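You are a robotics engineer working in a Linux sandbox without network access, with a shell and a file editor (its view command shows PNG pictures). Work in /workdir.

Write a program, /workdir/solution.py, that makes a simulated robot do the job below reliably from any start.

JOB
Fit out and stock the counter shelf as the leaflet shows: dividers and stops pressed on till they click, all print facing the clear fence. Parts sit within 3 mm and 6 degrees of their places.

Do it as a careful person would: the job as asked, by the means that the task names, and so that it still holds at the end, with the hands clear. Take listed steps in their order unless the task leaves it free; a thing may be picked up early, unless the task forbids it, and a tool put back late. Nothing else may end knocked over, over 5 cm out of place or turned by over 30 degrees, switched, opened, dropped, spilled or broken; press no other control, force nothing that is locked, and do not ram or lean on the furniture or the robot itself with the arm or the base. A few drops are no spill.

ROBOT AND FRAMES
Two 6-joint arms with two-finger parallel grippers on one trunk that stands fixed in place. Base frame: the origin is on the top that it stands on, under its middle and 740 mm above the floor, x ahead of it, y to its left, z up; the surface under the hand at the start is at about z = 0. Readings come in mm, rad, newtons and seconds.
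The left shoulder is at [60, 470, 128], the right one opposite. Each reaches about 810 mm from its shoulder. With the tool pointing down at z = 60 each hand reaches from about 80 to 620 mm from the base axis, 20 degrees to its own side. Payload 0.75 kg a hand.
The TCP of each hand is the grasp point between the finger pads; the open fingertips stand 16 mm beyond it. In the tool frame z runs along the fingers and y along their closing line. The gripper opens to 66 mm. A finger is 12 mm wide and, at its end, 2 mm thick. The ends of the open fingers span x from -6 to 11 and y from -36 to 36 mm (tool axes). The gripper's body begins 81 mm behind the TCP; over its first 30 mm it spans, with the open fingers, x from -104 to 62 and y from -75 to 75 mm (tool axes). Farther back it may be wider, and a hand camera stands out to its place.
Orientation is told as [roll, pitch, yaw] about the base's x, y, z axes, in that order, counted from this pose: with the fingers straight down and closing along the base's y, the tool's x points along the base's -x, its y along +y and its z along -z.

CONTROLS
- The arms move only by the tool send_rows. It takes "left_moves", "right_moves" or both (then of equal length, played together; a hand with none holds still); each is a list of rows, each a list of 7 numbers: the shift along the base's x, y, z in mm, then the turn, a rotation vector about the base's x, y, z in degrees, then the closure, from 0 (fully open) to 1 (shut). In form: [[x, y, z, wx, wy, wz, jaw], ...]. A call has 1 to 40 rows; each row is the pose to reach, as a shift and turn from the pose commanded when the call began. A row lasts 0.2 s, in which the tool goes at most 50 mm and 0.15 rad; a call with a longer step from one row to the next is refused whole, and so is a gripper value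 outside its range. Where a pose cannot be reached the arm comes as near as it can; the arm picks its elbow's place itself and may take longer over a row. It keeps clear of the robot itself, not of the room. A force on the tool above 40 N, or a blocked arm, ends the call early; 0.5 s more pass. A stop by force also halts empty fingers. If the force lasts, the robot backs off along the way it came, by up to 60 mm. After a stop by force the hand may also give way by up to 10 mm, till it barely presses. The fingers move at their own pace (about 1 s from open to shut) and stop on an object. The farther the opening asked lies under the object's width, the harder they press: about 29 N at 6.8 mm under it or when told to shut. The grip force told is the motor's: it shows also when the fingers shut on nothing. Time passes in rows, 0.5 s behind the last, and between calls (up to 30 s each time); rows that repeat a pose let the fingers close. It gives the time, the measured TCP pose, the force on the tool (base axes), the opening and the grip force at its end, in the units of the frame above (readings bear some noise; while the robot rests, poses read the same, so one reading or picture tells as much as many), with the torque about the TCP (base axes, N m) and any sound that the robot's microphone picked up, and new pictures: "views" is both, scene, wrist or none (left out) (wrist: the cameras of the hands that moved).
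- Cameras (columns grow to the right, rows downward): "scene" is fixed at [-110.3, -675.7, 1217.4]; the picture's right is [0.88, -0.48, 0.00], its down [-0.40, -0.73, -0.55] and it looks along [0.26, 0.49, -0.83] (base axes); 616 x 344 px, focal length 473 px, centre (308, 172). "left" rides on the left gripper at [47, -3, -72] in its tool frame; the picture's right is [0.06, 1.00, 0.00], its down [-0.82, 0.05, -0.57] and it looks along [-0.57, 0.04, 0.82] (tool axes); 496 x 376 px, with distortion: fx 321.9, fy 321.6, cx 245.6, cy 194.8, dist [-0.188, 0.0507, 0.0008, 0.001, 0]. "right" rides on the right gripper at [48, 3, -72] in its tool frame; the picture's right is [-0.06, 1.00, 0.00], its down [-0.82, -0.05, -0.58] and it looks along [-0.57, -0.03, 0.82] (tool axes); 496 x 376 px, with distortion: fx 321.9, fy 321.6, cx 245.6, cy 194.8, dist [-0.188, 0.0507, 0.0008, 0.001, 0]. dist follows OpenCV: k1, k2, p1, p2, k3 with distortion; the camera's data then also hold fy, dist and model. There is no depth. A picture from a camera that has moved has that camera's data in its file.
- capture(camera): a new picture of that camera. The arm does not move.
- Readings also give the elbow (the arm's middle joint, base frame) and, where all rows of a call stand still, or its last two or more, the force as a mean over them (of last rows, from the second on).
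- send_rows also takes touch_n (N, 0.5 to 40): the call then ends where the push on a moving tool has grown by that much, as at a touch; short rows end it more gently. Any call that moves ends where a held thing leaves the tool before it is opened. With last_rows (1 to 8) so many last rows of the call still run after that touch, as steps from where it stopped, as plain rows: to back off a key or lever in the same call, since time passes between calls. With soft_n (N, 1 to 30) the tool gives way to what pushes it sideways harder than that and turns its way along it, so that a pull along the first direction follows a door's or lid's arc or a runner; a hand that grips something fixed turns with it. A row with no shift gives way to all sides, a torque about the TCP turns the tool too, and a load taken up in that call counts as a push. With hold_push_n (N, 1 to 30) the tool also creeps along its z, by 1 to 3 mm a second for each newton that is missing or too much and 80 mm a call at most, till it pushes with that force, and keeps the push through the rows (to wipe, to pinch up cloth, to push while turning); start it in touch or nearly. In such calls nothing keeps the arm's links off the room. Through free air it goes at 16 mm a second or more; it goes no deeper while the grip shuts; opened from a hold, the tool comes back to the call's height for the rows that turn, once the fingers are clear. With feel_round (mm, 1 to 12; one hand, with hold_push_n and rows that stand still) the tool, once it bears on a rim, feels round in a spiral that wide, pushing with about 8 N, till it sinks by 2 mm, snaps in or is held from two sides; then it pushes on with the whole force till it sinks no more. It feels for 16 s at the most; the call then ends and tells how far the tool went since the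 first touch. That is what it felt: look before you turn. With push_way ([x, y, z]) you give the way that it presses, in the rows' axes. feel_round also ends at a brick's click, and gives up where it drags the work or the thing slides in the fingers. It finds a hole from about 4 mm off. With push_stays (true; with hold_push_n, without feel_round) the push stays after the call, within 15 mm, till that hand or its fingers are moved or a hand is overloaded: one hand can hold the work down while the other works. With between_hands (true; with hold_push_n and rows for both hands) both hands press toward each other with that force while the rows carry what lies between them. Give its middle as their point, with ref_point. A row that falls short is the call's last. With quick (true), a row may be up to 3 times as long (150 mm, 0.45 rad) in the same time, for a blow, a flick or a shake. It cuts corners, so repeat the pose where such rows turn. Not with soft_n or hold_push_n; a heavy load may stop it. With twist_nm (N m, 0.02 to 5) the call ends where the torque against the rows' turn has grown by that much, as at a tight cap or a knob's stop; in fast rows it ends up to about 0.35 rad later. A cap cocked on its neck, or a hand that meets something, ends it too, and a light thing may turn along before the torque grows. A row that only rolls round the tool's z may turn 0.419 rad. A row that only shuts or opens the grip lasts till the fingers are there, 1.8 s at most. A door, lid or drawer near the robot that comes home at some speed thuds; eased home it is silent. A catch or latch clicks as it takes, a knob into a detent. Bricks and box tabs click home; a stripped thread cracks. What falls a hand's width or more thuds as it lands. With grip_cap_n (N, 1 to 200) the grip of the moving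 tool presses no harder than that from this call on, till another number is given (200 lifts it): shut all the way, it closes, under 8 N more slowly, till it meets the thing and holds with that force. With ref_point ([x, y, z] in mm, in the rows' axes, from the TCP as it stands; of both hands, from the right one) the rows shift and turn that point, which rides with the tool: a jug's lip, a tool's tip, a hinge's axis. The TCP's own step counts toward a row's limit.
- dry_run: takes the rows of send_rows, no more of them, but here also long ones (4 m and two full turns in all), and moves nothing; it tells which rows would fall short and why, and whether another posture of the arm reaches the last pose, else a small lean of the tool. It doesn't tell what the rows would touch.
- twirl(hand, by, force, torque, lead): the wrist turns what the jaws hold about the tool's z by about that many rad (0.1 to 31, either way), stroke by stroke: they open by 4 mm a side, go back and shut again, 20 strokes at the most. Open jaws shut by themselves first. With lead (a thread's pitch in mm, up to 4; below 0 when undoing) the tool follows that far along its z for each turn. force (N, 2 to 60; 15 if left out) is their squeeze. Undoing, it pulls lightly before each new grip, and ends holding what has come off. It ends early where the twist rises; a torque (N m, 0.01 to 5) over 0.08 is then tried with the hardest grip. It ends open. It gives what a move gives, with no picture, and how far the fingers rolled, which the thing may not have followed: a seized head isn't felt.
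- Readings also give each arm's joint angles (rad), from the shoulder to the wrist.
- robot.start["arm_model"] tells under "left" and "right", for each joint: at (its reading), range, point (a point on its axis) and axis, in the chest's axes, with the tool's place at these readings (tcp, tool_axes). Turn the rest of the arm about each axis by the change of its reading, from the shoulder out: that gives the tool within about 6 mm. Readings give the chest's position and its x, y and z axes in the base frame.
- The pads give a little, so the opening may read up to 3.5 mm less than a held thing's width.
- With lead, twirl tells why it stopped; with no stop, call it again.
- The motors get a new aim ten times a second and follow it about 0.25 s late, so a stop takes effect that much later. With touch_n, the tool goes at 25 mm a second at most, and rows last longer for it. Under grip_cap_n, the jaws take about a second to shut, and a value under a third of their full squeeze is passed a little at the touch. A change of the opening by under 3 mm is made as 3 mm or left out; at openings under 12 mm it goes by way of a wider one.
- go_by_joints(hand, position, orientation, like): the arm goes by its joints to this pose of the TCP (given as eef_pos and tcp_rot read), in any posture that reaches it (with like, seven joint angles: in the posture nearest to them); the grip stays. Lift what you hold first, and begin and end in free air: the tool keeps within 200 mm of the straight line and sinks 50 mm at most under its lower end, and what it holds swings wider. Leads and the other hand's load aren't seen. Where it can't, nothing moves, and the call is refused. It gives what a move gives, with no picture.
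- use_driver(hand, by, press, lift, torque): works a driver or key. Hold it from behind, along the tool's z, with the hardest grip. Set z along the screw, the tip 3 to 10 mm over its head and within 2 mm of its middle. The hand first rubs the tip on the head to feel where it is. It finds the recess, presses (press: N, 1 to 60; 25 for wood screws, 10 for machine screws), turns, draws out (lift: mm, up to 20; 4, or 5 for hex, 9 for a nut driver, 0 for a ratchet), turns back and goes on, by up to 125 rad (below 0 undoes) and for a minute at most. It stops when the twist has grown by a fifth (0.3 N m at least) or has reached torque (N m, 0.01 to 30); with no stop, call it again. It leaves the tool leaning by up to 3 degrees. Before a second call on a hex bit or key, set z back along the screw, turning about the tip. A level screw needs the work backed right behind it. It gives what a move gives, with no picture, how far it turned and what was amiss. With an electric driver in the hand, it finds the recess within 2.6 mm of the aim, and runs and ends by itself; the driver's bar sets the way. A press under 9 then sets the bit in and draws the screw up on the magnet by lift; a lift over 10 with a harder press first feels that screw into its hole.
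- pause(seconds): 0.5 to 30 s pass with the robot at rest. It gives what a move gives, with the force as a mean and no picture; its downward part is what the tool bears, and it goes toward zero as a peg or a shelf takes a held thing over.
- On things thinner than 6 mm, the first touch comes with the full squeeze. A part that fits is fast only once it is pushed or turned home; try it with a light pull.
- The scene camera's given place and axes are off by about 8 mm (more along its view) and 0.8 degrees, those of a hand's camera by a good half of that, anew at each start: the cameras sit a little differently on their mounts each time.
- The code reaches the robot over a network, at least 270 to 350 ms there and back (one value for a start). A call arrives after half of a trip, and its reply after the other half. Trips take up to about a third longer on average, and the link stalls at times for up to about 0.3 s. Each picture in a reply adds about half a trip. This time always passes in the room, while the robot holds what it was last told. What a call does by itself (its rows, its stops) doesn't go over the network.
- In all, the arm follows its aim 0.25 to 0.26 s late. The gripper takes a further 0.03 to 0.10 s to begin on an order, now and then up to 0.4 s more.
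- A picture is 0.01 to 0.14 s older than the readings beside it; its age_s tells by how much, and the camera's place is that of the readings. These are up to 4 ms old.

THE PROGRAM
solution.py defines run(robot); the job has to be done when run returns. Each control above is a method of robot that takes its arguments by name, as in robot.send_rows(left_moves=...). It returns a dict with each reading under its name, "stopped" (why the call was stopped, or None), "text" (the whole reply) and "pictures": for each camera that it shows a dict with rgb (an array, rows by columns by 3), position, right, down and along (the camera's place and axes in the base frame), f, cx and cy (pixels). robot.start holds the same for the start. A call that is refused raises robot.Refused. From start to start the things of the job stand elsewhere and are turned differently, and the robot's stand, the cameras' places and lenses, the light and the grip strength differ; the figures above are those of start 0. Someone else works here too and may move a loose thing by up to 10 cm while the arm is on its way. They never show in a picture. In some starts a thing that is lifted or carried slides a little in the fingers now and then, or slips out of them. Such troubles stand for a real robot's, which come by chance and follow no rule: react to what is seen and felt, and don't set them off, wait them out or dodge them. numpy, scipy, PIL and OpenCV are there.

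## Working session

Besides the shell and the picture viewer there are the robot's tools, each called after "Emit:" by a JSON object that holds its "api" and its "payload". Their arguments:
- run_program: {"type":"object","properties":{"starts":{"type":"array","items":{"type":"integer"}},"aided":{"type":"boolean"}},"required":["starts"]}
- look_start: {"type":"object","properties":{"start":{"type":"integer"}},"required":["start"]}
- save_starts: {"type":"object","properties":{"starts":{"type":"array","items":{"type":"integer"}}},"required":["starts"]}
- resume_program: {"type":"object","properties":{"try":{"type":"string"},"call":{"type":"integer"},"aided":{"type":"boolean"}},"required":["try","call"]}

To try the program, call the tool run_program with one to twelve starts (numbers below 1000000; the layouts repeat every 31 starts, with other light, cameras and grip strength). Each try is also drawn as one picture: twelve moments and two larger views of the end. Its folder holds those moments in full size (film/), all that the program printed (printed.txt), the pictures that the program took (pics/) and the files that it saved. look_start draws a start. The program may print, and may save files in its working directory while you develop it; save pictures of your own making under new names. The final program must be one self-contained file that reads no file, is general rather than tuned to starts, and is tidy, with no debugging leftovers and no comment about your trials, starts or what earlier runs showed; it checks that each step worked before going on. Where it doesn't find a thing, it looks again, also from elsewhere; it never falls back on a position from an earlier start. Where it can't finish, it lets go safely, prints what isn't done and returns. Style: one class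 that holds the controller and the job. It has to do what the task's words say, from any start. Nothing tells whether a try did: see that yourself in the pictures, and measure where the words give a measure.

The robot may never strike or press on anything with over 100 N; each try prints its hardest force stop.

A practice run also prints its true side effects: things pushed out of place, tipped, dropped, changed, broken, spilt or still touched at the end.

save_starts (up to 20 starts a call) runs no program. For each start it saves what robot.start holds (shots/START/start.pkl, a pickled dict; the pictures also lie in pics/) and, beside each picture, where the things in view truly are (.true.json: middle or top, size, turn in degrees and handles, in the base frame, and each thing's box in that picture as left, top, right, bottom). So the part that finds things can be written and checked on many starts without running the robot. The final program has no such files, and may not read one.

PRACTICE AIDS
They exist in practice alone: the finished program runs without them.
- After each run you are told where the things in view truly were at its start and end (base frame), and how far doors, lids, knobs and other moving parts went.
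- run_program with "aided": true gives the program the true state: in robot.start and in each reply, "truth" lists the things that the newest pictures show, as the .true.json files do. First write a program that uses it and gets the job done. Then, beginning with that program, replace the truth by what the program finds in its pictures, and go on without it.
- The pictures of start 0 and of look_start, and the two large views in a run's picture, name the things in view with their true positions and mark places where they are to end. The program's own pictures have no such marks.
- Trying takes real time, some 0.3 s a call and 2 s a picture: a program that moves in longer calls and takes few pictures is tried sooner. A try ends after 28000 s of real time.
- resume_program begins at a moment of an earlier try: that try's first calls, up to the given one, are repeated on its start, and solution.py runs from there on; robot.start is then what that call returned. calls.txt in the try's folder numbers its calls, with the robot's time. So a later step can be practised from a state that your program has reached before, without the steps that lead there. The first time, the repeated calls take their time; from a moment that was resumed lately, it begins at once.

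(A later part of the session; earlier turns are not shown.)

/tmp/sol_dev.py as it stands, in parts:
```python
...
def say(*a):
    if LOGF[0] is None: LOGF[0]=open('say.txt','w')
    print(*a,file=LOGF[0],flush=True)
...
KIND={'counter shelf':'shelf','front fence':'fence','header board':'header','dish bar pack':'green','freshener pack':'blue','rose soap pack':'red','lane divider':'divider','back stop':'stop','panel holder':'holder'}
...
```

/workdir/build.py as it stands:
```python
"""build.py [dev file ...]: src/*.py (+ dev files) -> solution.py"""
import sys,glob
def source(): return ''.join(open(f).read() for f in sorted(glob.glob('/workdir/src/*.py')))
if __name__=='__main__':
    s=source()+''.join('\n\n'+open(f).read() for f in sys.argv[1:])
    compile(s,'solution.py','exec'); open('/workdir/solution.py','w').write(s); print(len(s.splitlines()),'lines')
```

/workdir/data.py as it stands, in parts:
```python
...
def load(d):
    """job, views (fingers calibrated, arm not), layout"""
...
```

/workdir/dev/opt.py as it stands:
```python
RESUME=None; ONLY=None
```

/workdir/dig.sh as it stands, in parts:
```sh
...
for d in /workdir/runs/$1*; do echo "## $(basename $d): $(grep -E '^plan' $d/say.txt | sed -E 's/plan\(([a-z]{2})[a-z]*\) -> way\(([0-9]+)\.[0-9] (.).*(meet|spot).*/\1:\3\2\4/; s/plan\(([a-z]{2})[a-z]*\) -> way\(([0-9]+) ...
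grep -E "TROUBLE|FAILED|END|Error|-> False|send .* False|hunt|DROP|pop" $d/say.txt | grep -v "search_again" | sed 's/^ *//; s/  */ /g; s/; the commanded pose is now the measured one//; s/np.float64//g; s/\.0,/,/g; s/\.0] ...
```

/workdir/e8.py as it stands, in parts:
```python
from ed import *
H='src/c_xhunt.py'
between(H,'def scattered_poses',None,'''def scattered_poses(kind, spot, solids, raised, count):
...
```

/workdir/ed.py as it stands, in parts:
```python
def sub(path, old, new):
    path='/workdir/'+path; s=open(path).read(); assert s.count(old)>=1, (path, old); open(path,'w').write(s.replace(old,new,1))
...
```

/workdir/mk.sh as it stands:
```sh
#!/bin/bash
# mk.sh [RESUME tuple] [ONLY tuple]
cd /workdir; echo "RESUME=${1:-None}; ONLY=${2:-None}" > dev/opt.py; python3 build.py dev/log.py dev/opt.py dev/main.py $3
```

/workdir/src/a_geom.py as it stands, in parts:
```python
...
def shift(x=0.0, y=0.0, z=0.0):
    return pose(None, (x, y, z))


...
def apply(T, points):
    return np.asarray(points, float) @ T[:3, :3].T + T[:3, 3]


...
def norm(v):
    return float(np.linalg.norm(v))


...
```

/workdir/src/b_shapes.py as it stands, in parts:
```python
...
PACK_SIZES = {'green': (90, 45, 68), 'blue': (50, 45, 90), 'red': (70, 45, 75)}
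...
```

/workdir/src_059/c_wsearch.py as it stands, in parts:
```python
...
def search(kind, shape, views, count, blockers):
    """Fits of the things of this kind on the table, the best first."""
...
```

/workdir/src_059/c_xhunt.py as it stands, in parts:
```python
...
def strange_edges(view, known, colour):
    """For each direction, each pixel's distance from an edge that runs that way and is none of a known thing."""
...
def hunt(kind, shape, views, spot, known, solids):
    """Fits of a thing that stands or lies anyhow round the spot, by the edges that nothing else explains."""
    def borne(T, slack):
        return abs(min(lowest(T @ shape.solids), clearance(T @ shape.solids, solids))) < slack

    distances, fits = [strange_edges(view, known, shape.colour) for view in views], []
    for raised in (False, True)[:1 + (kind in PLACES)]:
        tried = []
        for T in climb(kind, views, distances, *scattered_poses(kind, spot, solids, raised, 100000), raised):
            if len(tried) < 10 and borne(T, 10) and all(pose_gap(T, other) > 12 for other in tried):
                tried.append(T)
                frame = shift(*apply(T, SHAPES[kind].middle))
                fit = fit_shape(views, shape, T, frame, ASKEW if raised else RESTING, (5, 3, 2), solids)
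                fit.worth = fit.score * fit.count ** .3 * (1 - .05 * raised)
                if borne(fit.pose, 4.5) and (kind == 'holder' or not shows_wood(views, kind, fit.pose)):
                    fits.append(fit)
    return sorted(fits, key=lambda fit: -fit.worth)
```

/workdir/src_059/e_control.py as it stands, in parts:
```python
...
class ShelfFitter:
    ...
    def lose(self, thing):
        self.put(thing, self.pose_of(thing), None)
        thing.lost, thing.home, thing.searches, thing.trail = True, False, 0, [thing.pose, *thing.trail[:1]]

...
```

```bash
cd /workdir && cat > e1.py <<'E'
from ed import sub
sub('src/c_xhunt.py',"""    distances, fits = [strange_edges(view, known, shape.colour) for view in views], []
""","""    colour = shape.colour or (kind in ('stop', *PACK_SIZES) and kind)
    distances, fits = [strange_edges(view, known, colour) for view in views], []
""")
E
python3 e1.py; cat > t50.py <<'E'
from off import *
import re
from multiprocessing import Pool
def one(f):
    kind,shape,views,spot,known,solids=pickle.load(open(f,'rb'))
    d=os.path.dirname(f); line=next(l for l in open(d+'/say.txt') if os.path.basename(f) in l)
    tr=[t for v in views for t in v.truth if KIND.get(t['name'])==kind and all(norm(apply(T,sh.middle)-t['centre'])>14 for sh,T,_ in known) and norm((t['centre']-spot)[:2])<250]
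    if not tr: return None
    for v in views: [vars(v).pop(k,None) for k in ('slopes','tints')]
    t=time.time(); fits=hunt(kind,shape,views,spot,known,solids)
    err=lambda c:min(norm(np.array(c)-x['centre']) for x in tr)
    old=re.findall(r'\(\[([^\]]*)\], \d+, np.float64\(([\d.]+)\)',line.split('TRUE')[0])
    return f[5:],kind,tr[0]['centre'],tr[0]['tilt'],'old',[(round(err(eval(c))),float(s)) for c,s in old[:2]],'new',[(round(err(apply(x.pose,shape.middle))),round(float(x.score),2)) for x in fits[:2]],round(time.time()-t)
if __name__=='__main__':
    fs=[]
    for d in sorted(glob.glob('runs/065_*')+glob.glob('runs/061_*')):
        seen={}
        for l in open(d+'/say.txt'):
            m=re.search(r'hunt (hunt\d+.pkl) (\w+)',l)
            if m and m.group(2) in sys.argv[1:] and 'TRUE []' not in l and seen.get(m.group(2),0)<3: seen[m.group(2)]=seen.get(m.group(2),0)+1; fs.append(d+'/'+m.group(1))
    print(len(fs))
    with Pool(2) as p:
        for r in p.imap(one,fs):
            if r: print(*r,flush=True)
E
OMP_NUM_THREADS=1 OPENBLAS_NUM_THREADS=1 timeout 570 python3 t50.py green red blue
```

```text
31
061_start196/hunt138.pkl green [349.0, -120.0, 45.0] 90 old [(6, 0.74), (6, 0.74)] new [(7, 0.74), (6, 0.74)] 10
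061_start196/hunt159.pkl red [308.0, -259.0, 44.0] 32 old [(8, 0.85), (8, 0.85)] new [(8, 0.85), (8, 0.85)] 9
061_start196/hunt166.pkl blue [133.0, -254.0, 45.0] 0 old [(8, 0.82), (8, 0.82)] new [(8, 0.82), (8, 0.82)] 10
061_start203/hunt136.pkl green [355.0, -222.0, 34.0] 0 old [(4, 0.83), (4, 0.83)] new [(4, 0.83), (4, 0.82)] 10
061_start203/hunt153.pkl red [321.0, -330.0, 38.0] 0 old [(6, 0.63), (6, 0.63)] new [(6, 0.63), (6, 0.63)] 10
061_start203/hunt158.pkl red [352.0, -396.0, 38.0] 0 old [(6, 0.69), (6, 0.68)] new [(5, 0.69), (5, 0.69)] 9
061_start203/hunt175.pkl blue [434.0, 86.0, 23.0] 90 old [(9, 0.9), (9, 0.89)] new [(9, 0.9), (9, 0.9)] 10
061_start204/hunt155.pkl green [351.0, -111.0, 48.0] 91 old [(8, 0.82), (110, 0.12)] new [(8, 0.82), (8, 0.79)] 9
061_start204/hunt162.pkl blue [144.0, -214.0, 45.0] 0 old [(8, 0.65), (8, 0.65)] new [(8, 0.64), (8, 0.64)] 9
061_start204/hunt179.pkl red [228.0, -86.0, 81.0] 44 old [(16, 0.42), (17, 0.35)] new [(7, 0.86), (9, 0.59)] 10
061_start204/hunt183.pkl green [352.0, -111.0, 47.0] 91 old [(7, 0.87), (7, 0.87)] new [(7, 0.87), (7, 0.87)] 10
061_start204/hunt187.pkl red [228.0, -86.0, 81.0] 44 old [(9, 0.36)] new [(7, 0.84), (7, 0.84)] 10
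061_start204/hunt191.pkl green [352.0, -111.0, 47.0] 91 old [(7, 0.84), (38, 0.28)] new [(7, 0.85), (8, 0.53)] 10
061_start204/hunt245.pkl red [228.0, -86.0, 81.0] 44 old [(189, 0.25), (189, 0.24)] new [(14, 0.8), (14, 0.77)] 10
065_start205/hunt197.pkl green [246.0, -144.0, 34.0] 0 old [(6, 0.82), (6, 0.82)] new [(6, 0.82), (6, 0.82)] 10
065_start205/hunt214.pkl blue [212.0, -186.0, 25.0] 90 old [(5, 0.8), (5, 0.78)] new [(6, 0.8), (6, 0.78)] 10
065_start205/hunt234.pkl red [348.0, -187.0, 38.0] 0 old [(3, 0.88), (3, 0.88)] new [(4, 0.88), (4, 0.88)] 10
065_start206/hunt212.pkl green [165.0, -282.0, 34.0] 0 old [(6, 0.73), (6, 0.73)] new [(6, 0.73), (6, 0.73)] 10
065_start206/hunt229.pkl blue [232.0, -398.0, 45.0] 0 old [(5, 0.7), (5, 0.7)] new [(5, 0.7), (5, 0.7)] 10
065_start206/hunt246.pkl red [324.0, -258.0, 38.0] 0 old [(4, 0.67), (4, 0.67)] new [(4, 0.67), (4, 0.67)] 9
065_start209/hunt134.pkl green [254.0, 62.0, 86.0] 56 old [(6, 0.44), (362, 0.35)] new [(3, 0.83), (14, 0.37)] 10
065_start209/hunt139.pkl green [254.0, 62.0, 86.0] 56 old [(4, 0.86), (17, 0.24)] new [(3, 0.86), (3, 0.84)] 9
065_start209/hunt143.pkl red [312.0, -340.0, 38.0] 0 old [(3, 0.53), (3, 0.53)] new [(4, 0.56), (4, 0.56)] 9
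065_start209/hunt150.pkl red [315.0, -242.0, 38.0] 0 old [(6, 0.62), (6, 0.62)] new [(6, 0.62), (6, 0.62)] 9
065_start212/hunt156.pkl green [168.0, 16.0, 71.0] 89 old [(84, 0.21), (84, 0.2)] new [(6, 0.69), (6, 0.64)] 9
065_start212/hunt162.pkl green [168.0, 16.0, 71.0] 89 old [(338, 0.33), (321, 0.27)] new [(9, 0.55), (86, 0.27)] 9
065_start212/hunt165.pkl blue [218.0, -305.0, 23.0] 90 old [(7, 0.63), (8, 0.55)] new [(7, 0.63), (7, 0.61)] 9
065_start212/hunt235.pkl green [169.0, 15.0, 71.0] 86 old [(230, 0.53), (230, 0.52)] new [(5, 0.7), (76, 0.27)] 9
```

```bash
cd /workdir && OMP_NUM_THREADS=1 OPENBLAS_NUM_THREADS=1 timeout 570 python3 t50.py stop | cut -c1-150; ./mk.sh "('065_start208',632)" "('fence',)"
```

```text
37
061_start195/hunt59.pkl stop [485.0, 53.0, 16.0] 90 old [(9, 0.3), (8, 0.28)] new [(8, 0.3), (145, 0.29)] 10
061_start195/hunt118.pkl stop [485.0, 53.0, 16.0] 90 old [(300, 0.38), (328, 0.37)] new [(5, 0.51), (3, 0.5)] 9
061_start197/hunt51.pkl stop [430.0, 344.0, 6.0] 101 old [(5, 0.59), (5, 0.52)] new [(6, 0.59), (6, 0.61)] 9
061_start198/hunt54.pkl stop [370.0, 227.0, 6.0] 101 old [(169, 0.25), (175, 0.23)] new [(18, 0.5), (21, 0.48)] 9
061_start198/hunt65.pkl stop [515.0, 44.0, 6.0] 101 old [(4, 0.65), (4, 0.64)] new [(3, 0.64), (33, 0.34)] 9
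061_start198/hunt69.pkl stop [370.0, 227.0, 6.0] 101 old [(2, 0.67), (2, 0.67)] new [(2, 0.67), (2, 0.69)] 9
061_start199/hunt52.pkl stop [372.0, 274.0, 14.0] 75 old [(3, 0.56), (3, 0.56)] new [(3, 0.56), (3, 0.56)] 9
061_start200/hunt62.pkl stop [422.0, 187.0, 16.0] 90 old [(17, 0.33), (9, 0.31)] new [(3, 0.67), (26, 0.32)] 9
061_start200/hunt73.pkl stop [422.0, 187.0, 16.0] 90 old [(297, 0.32), (297, 0.32)] new [(4, 0.65), (4, 0.65)] 9
061_start200/hunt122.pkl stop [422.0, 187.0, 16.0] 90 old [(14, 0.33), (9, 0.3)] new [(5, 0.76), (332, 0.45)] 9
061_start201/hunt52.pkl stop [380.0, 131.0, 6.0] 101 old [(6, 0.77), (7, 0.78)] new [(7, 0.77), (7, 0.77)] 9
061_start201/hunt72.pkl stop [380.0, 131.0, 6.0] 101 old [(6, 0.75), (6, 0.75)] new [(6, 0.74), (6, 0.75)] 9
061_start201/hunt76.pkl stop [380.0, 131.0, 6.0] 101 old [(6, 0.75), (6, 0.75)] new [(6, 0.75), (6, 0.75)] 10
061_start202/hunt123.pkl stop [180.0, 197.0, 16.0] 90 old [(4, 0.27), (4, 0.27)] new [(12, 0.76), (12, 0.76)] 10
061_start203/hunt58.pkl stop [474.0, 11.0, 6.0] 101 old [(11, 0.75), (11, 0.75)] new [(11, 0.75), (11, 0.76)] 10
061_start204/hunt74.pkl stop [326.0, 362.0, 6.0] 101 old [(2, 0.61), (8, 0.31)] new [(2, 0.61), (30, 0.28)] 10
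065_start205/hunt55.pkl stop [303.0, 33.0, 36.0] 57 old [(281, 0.18), (279, 0.14)] new [(6, 0.64), (6, 0.64)] 9
065_start205/hunt74.pkl stop [299.0, 35.0, 35.0] 61 old [(8, 0.45), (8, 0.44)] new [(7, 0.6), (6, 0.6)] 9
065_start205/hunt123.pkl stop [299.0, 35.0, 35.0] 61 old [(14, 0.29), (245, 0.23)] new [(6, 0.6), (14, 0.3)] 9
065_start206/hunt61.pkl stop [421.0, 150.0, 6.0] 101 old [(6, 0.6), (6, 0.6)] new [(6, 0.6), (6, 0.6)] 10
065_start207/hunt51.pkl stop [250.0, 15.0, 28.0] 103 old [(1, 0.74), (1, 0.74)] new [(1, 0.74), (1, 0.74)] 9
065_start208/hunt66.pkl stop [461.0, 41.0, 16.0] 90 old [(4, 0.49), (4, 0.49)] new [(4, 0.49), (4, 0.49)] 9
065_start208/hunt69.pkl stop [461.0, 41.0, 16.0] 90 old [(4, 0.46), (11, 0.27)] new [(5, 0.46), (203, 0.15)] 9
065_start208/hunt118.pkl stop [461.0, 41.0, 16.0] 90 old [(5, 0.81), (5, 0.81)] new [(5, 0.82), (5, 0.81)] 9
065_start209/hunt60.pkl stop [404.0, 28.0, 6.0] 101 old [(5, 0.75), (5, 0.75)] new [(5, 0.75), (5, 0.75)] 10
065_start210/hunt54.pkl stop [241.0, -60.0, 27.0] 90 old [(4, 0.71), (4, 0.71)] new [(4, 0.71), (4, 0.71)] 9
065_start211/hunt51.pkl stop [51.0, 95.0, 16.0] 90 old [(221, 0.31), (215, 0.3)] new [(2, 0.8), (6, 0.4)] 9
065_start211/hunt70.pkl stop [51.0, 95.0, 16.0] 90 old [(7, 0.69), (14, 0.28)] new [(7, 0.68), (7, 0.68)] 10
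065_start212/hunt65.pkl stop [391.0, -61.0, 6.0] 101 old [(8, 0.71), (8, 0.71)] new [(8, 0.71), (8, 0.71)] 10
065_start212/hunt74.pkl stop [214.0, -106.0, 27.0] 89 old [(5, 0.72), (5, 0.72)] new [(5, 0.72), (5, 0.72)] 9
065_start213/hunt67.pkl stop [418.0, 26.0, 21.0] 0 old [(11, 0.66), (11, 0.66)] new [(10, 0.66), (10, 0.66)] 10
065_start214/hunt56.pkl stop [63.0, 9.0, 6.0] 101 old [(10, 0.26), (10, 0.26)] new [] 9
065_start214/hunt75.pkl stop [63.0, 9.0, 6.0] 101 old [(184, 0.45)] new [(10, 0.72), (10, 0.64)] 10
065_start214/hunt122.pkl stop [63.0, 9.0, 6.0] 101 old [(35, 0.31), (25, 0.27)] new [(36, 0.32)] 10
2659 lines
```

Emit:
{"api": "resume_program", "payload": {"try": "065_start208", "call": 632, "aided": true}}

```text
start 208: the program ran to its end; ended at 1674 s after 84 calls; force stops 0; side effects: none; picture: runs/066_start208/film.png
truly, at the start (base frame, mm): counter shelf middle [200.0, -92.0, 19.0], turned -93.0 degrees; front fence middle [446.0, -268.0, 25.0], turned -86.0 degrees; header board middle [494.0, -265.0, 76.0], turned -86.0 degrees; dish bar pack middle [352.0, -240.0, 34.0], turned 27.0 degrees; freshener pack middle [217.0, -413.0, 45.0], turned -177.0 degrees; rose soap pack middle [605.0, -302.0, 38.0], turned 127.0 degrees; lane divider middle [299.0, 94.0, 28.0], turned -100.0 degrees; lane divider middle [415.0, 172.0, 28.0], turned -125.0 degrees; lane divider middle [263.0, 147.0, 28.0], turned -87.0 degrees; lane divider middle [247.0, 277.0, 28.0], turned -62.0 degrees; back stop middle [482.0, 249.0, 6.0], turned 65.0 degrees; back stop middle [394.0, -64.0, 6.0], turned -137.0 degrees; back stop middle [492.0, 31.0, 6.0], turned 176.0 degrees; panel holder middle [470.0, -266.0, 13.0], turned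 -86.0 degrees; figure three tile middle [395.0, 393.0, 35.0], turned -90.0 degrees; counter shelf leaflet middle [662.0, -14.0, 133.0], turned -87.0 degrees
truly, at the end (base frame, mm): counter shelf middle [200.0, -92.0, 19.0], turned -93.0 degrees; front fence middle [136.0, -90.0, 35.0], turned -93.0 degrees; header board middle [492.0, -265.0, 76.0], turned -87.0 degrees; dish bar pack middle [358.0, -241.0, 34.0], turned 28.0 degrees; freshener pack middle [217.0, -413.0, 45.0], turned -177.0 degrees; rose soap pack middle [605.0, -302.0, 38.0], turned 127.0 degrees; lane divider middle [198.0, -136.0, 46.0], turned 87.0 degrees; lane divider middle [206.0, 41.0, 46.0], turned -93.0 degrees; lane divider middle [201.0, -68.0, 46.0], turned -93.0 degrees; lane divider middle [194.0, -225.0, 46.0], turned -93.0 degrees; back stop middle [197.0, -181.0, 39.0], turned -93.0 degrees; back stop middle [200.0, -102.0, 39.0], turned 88.0 degrees; back stop middle [204.0, -13.0, 39.0], turned 87.0 degrees; rupee tile middle [325.0, 513.0, 35.0], turned -90.0 degrees; figure seven tile middle [395.0, 537.0, 35.0], turned -90.0 degrees; figure nine tile middle [395.0, 489.0, 35.0], turned -90.0 degrees
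Not done: 1 x green, 1 x blue, 1 x red, 1 x header.
```

```bash
cd /workdir && cat > dev/lose.py <<'E'
_restore=restore
def restore(d,n,robot):
    j=_restore(d,n,robot)
    for t in j.things:
        if t.kind in LOSE:
            j.lose(t); t.trail=[shift(*LOSE[t.kind])]; t.print_known=False
    return j
LOSE=dict(green=(200,-30,0),red=(130,-170,0))
E
./mk.sh "('065_start212',1207)" None dev/lose.py
```

```text
2669 lines
```

Emit:
{"api": "resume_program", "payload": {"try": "065_start212", "call": 1207, "aided": true}}

```text
start 212: the program ran to its end; ended at 3249 s after 366 calls; force stops 0; side effects: none; picture: runs/067_start212/film.png
truly, at the start (base frame, mm): counter shelf middle [213.0, -37.0, 19.0], turned -69.0 degrees; front fence middle [417.0, -248.0, 25.0], turned -94.0 degrees; header board middle [465.0, -251.0, 76.0], turned -94.0 degrees; dish bar pack middle [285.0, -290.0, 34.0], turned -120.0 degrees; freshener pack middle [213.0, -451.0, 45.0], turned -105.0 degrees; rose soap pack middle [137.0, -267.0, 38.0], turned 174.0 degrees; lane divider middle [218.0, 159.0, 28.0], turned -82.0 degrees; lane divider middle [364.0, 202.0, 28.0], turned -56.0 degrees; lane divider middle [212.0, 211.0, 28.0], turned -89.0 degrees; lane divider middle [363.0, 310.0, 28.0], turned -89.0 degrees; back stop middle [431.0, -56.0, 6.0], turned -74.0 degrees; back stop middle [255.0, 358.0, 6.0], turned -59.0 degrees; back stop middle [412.0, 52.0, 6.0], turned 58.0 degrees; panel holder middle [441.0, -249.0, 13.0], turned -94.0 degrees; counter shelf leaflet middle [603.0, 70.0, 133.0], turned -90.0 degrees; figure three tile middle [345.0, 443.0, 35.0], turned -90.0 degrees
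truly, at the end (base frame, mm): counter shelf middle [213.0, -37.0, 19.0], turned -69.0 degrees; front fence middle [154.0, -60.0, 35.0], turned 111.0 degrees; header board middle [465.0, -251.0, 76.0], turned -94.0 degrees; dish bar pack middle [154.0, 25.0, 52.0], turned -69.0 degrees; freshener pack middle [185.0, -58.0, 63.0], turned -69.0 degrees; rose soap pack middle [102.0, -192.0, 23.0], turned -64.0 degrees; lane divider middle [204.0, -14.0, 46.0], turned -69.0 degrees; lane divider middle [164.0, 87.0, 46.0], turned -68.0 degrees; lane divider middle [262.0, -161.0, 46.0], turned -69.0 degrees; lane divider middle [229.0, -78.0, 46.0], turned 111.0 degrees; back stop middle [185.0, 37.0, 39.0], turned -68.0 degrees; back stop middle [246.0, -119.0, 39.0], turned 112.0 degrees; back stop middle [217.0, -46.0, 39.0], turned 111.0 degrees; figure nine tile middle [345.0, 539.0, 35.0], turned -90.0 degrees; figure five tile middle [275.0, 515.0, 35.0], turned -90.0 degrees; rupee tile middle [275.0, 563.0, 35.0], turned -90.0 degrees
Trouble: a green was not found.
Trouble: there is no way to bring the red to its place.
Trouble: there is no way to bring the red to its place.
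Trouble: there is no way to bring the red to its place.
Trouble: there is no way to bring the red to its place.
Trouble: there is no way to bring the red to its place.
Trouble: there is no way to bring the red to its place.
Trouble: there is no way to bring the red to its place.
Trouble: there is no way to bring the red to its place.
Trouble: there is no way to bring the red to its place.
Trouble: there is no way to bring the red to its place.
Trouble: there is no way to bring the red to its place.
Trouble: there is no way to bring the red to its place.
Not done: 1 x red, 1 x header.
```

```bash
cd /workdir && grep -E "^==|TROUBLE|^plan|hunt|FAILED|nudge|send|sits_right|END|print" runs/067_start212/say.txt | sed 's/^ *//; s/  */ /g; s/np.float64//g; s/\.0,/,/g; s/\.0]/]/g; s/; the commanded pose is now the measured one//' | cut -c1-190 | head -60
```

```text
== green #1207
TROUBLE a green was not found
hunt hunt242.pkl green [200. -30. 0.] 9s [([172, 12, 72], 93, (0.84), 442), ([174, 11, 71], 93, (0.54), 393), ([182, 15, 81], 93, (0.41), 442)] TRUE [([169, 15, 71], 86)]
hunt hunt246.pkl red [ 130. -170. 0.] 9s [([102, -194, 24], 89, (0.63), 567), ([102, -194, 24], 89, (0.5), 567), ([102, -192, 24], 90, (0.46), 567)] TRUE [([102, -192, 23], 90)]
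== green #1227
read_print(green) #1227 t2507 r45
print green 0.50
plan(green) -> way(14.0 leftg(x16 c4.9) > rightg(x0 c1.0) meet)
print green 0.34
sits_right(green [-79 -32 18] ) -> True [-0.6 -0.8 0.1] true [-79. -32.9 52. ] yaw 0 tilt 0
== red #1281
read_print(red) #1281 t2613 r89
print red 0.50
TROUBLE there is no way to bring the red to its place
hunt hunt264.pkl red [ 124.4 -175.1 0. ] 9s [([103, -197, 23], 90, (0.79), 527), ([102, -197, 23], 89, (0.77), 527), ([170, -168, 64], 89, (0.27), 405)] TRUE [([102, -192, 23], 90)]
== red #1328
read_print(red) #1328 t2690 r127
print red 0.50
TROUBLE there is no way to bring the red to its place
hunt hunt269.pkl red [ 102.7 -194.6 0. ] 11s [([102, -196, 24], 89, (0.69), 489), ([102, -195, 24], 89, (0.66), 489), ([130, -175, 36], 87, (0.23), 471)] TRUE [([102, -192, 23], 90)]
== red #1377
read_print(red) #1377 t2754 r165
print red 0.50
TROUBLE there is no way to bring the red to its place
hunt hunt274.pkl red [ 102.4 -194.7 0. ] 11s [([102, -196, 24], 89, (0.7), 489), ([102, -195, 24], 89, (0.67), 489), ([120, -190, 40], 86, (0.28), 506)] TRUE [([102, -192, 23], 90)]
== red #1410
read_print(red) #1410 t2813 r198
print red 0.50
TROUBLE there is no way to bring the red to its place
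hunt hunt279.pkl red [ 102.1 -195. 0. ] 11s [([103, -196, 24], 90, (0.64), 527), ([102, -195, 23], 89, (0.63), 527), ([131, -199, 47], 112, (0.3), 470)] TRUE [([102, -192, 23], 90)]
== red #1432
read_print(red) #1432 t2853 r229
print red 0.50
TROUBLE there is no way to bring the red to its place
hunt hunt284.pkl red [ 102.5 -194.7 0. ] 9s [([102, -196, 24], 89, (0.71), 489), ([102, -196, 24], 89, (0.68), 489), ([121, -178, 50], 15, (0.28), 454)] TRUE [([102, -192, 23], 90)]
== red #1455
read_print(red) #1455 t2905 r260
print red 0.50
TROUBLE there is no way to bring the red to its place
hunt hunt289.pkl red [ 102.7 -194.4 0. ] 10s [([103, -196, 24], 90, (0.68), 527), ([102, -195, 23], 89, (0.68), 527), ([116, -204, 39], 99, (0.24), 567)] TRUE [([102, -192, 23], 90)]
== red #1479
read_print(red) #1479 t2944 r288
print red 0.50
TROUBLE there is no way to bring the red to its place
hunt hunt294.pkl red [ 102.7 -194.2 0. ] 9s [([102, -196, 24], 89, (0.7), 489), ([102, -195, 24], 89, (0.62), 489), ([124, -169, 50], 28, (0.23), 435)] TRUE [([102, -192, 23], 90)]
== red #1496
read_print(red) #1496 t2994 r317
print red 0.50
TROUBLE there is no way to bring the red to its place
hunt hunt299.pkl red [ 102.4 -194.3 0. ] 10s [([102, -196, 24], 89, (0.73), 489), ([102, -196, 24], 89, (0.68), 489), ([116, -184, 39], 84, (0.27), 481)] TRUE [([102, -192, 23], 90)]
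== red #1513
read_print(red) #1513 t3044 r345
print red 0.50
TROUBLE there is no way to bring the red to its place
hunt hunt304.pkl red [ 102.3 -194.4 0. ] 10s [([102, -196, 24], 89, (0.71), 489), ([102, -195, 24], 89, (0.69), 489), ([111, -192, 48], 85, (0.25), 475)] TRUE [([102, -192, 23], 90)]
== red #1528
read_print(red) #1528 t3093 r373
print red 0.50
TROUBLE there is no way to bring the red to its place
hunt hunt309.pkl red [ 102.5 -194.6 0. ] 9s [([102, -196, 23], 89, (0.67), 489), ([103, -195, 24], 89, (0.62), 489), ([106, -196, 23], 90, (0.4), 489)] TRUE [([102, -192, 23], 90)]
```

```bash
cd /workdir && ls && wc -l src/* && awk 'length>120 {print FILENAME": "FNR}' src/* ; diff -rq src src_059
```

```text
acc.py
base.py
build.py
bundle.py
chk.py
data.py
dev
dig.sh
dry_d.pkl
e.py
e1.py
e2.py
e3.py
e4.py
e5.py
e6.py
e7.py
e8.py
e9.py
ed.py
faces.pkl
final_059.py
fing.pkl
fs1.py
h1.py
h2.py
m.png
meas.pkl
mk.sh
mont.py
o0.txt
o1.txt
off.py
p1.pkl
p1.py
p2.pkl
panels.pkl
pf.pkl
pf2.pkl
pics
pk.py
pr1.py
pr2.py
pr3.py
prints.pkl
prrows.pkl
q1.py
q10.py
q11.py
q12.py
q13.py
q2.py
q3.py
q4.py
q5.py
q6.py
q7.py
q8.py
q9.py
r1.py
r10.py
r11.py
r2.py
r3.py
r4.py
r5.py
r6.py
r7.py
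r8.py
r9.py
runs
s1.py
s2.py
s3.py
s4.py
s5.py
s6.py
s7.py
shelf_fit.py
shelfposes.pkl
shots
solution.py
src
src_027
src_034
src_035
src_040
src_048
src_052
src_053
src_058
src_059
start0
t1.py
t10.py
t11.py
t12.py
t13.py
t14.py
t15.py
t16.py
t17.py
t18.py
t19.py
t2.py
t20.py
t21.py
t22.py
t23.py
t24.py
t25.py
t26.py
t27.py
t28.py
t29.py
t3.py
t30.py
t31.py
t32.py
t33.py
t34.py
t35.py
t36.py
t37.py
t4.py
t5.py
t50.py
t6.py
t7.py
t8.py
t9.py
top.png
top.py
tr.py
track.pkl
u1.py
u2.py
u3.py
u4.py
u5.py
v
var1.py
view.py
vis.py
vis0.py
w1.py
w2.py
w3.py
w4.py
w5.py
x1.py
x2.py
x3.py
x4.py
x5.py
y1.py
y2.py
y3.py
y4.py
z1.py
z2.py
z3.py
z4.py
z5.py
z6.py
z7.py
z8.py
   241 src/a_geom.py
   158 src/b_shapes.py
   207 src/c_vision.py
   214 src/c_wsearch.py
   132 src/c_xhunt.py
   189 src/d_paths.py
   316 src/d_plan.py
   404 src/e_control.py
   627 src/f_job.py
  2488 total
src/d_plan.py: 140
Files src/a_geom.py and src_059/a_geom.py differ
Files src/b_shapes.py and src_059/b_shapes.py differ
Files src/c_xhunt.py and src_059/c_xhunt.py differ
Files src/d_plan.py and src_059/d_plan.py differ
Files src/f_job.py and src_059/f_job.py differ
```

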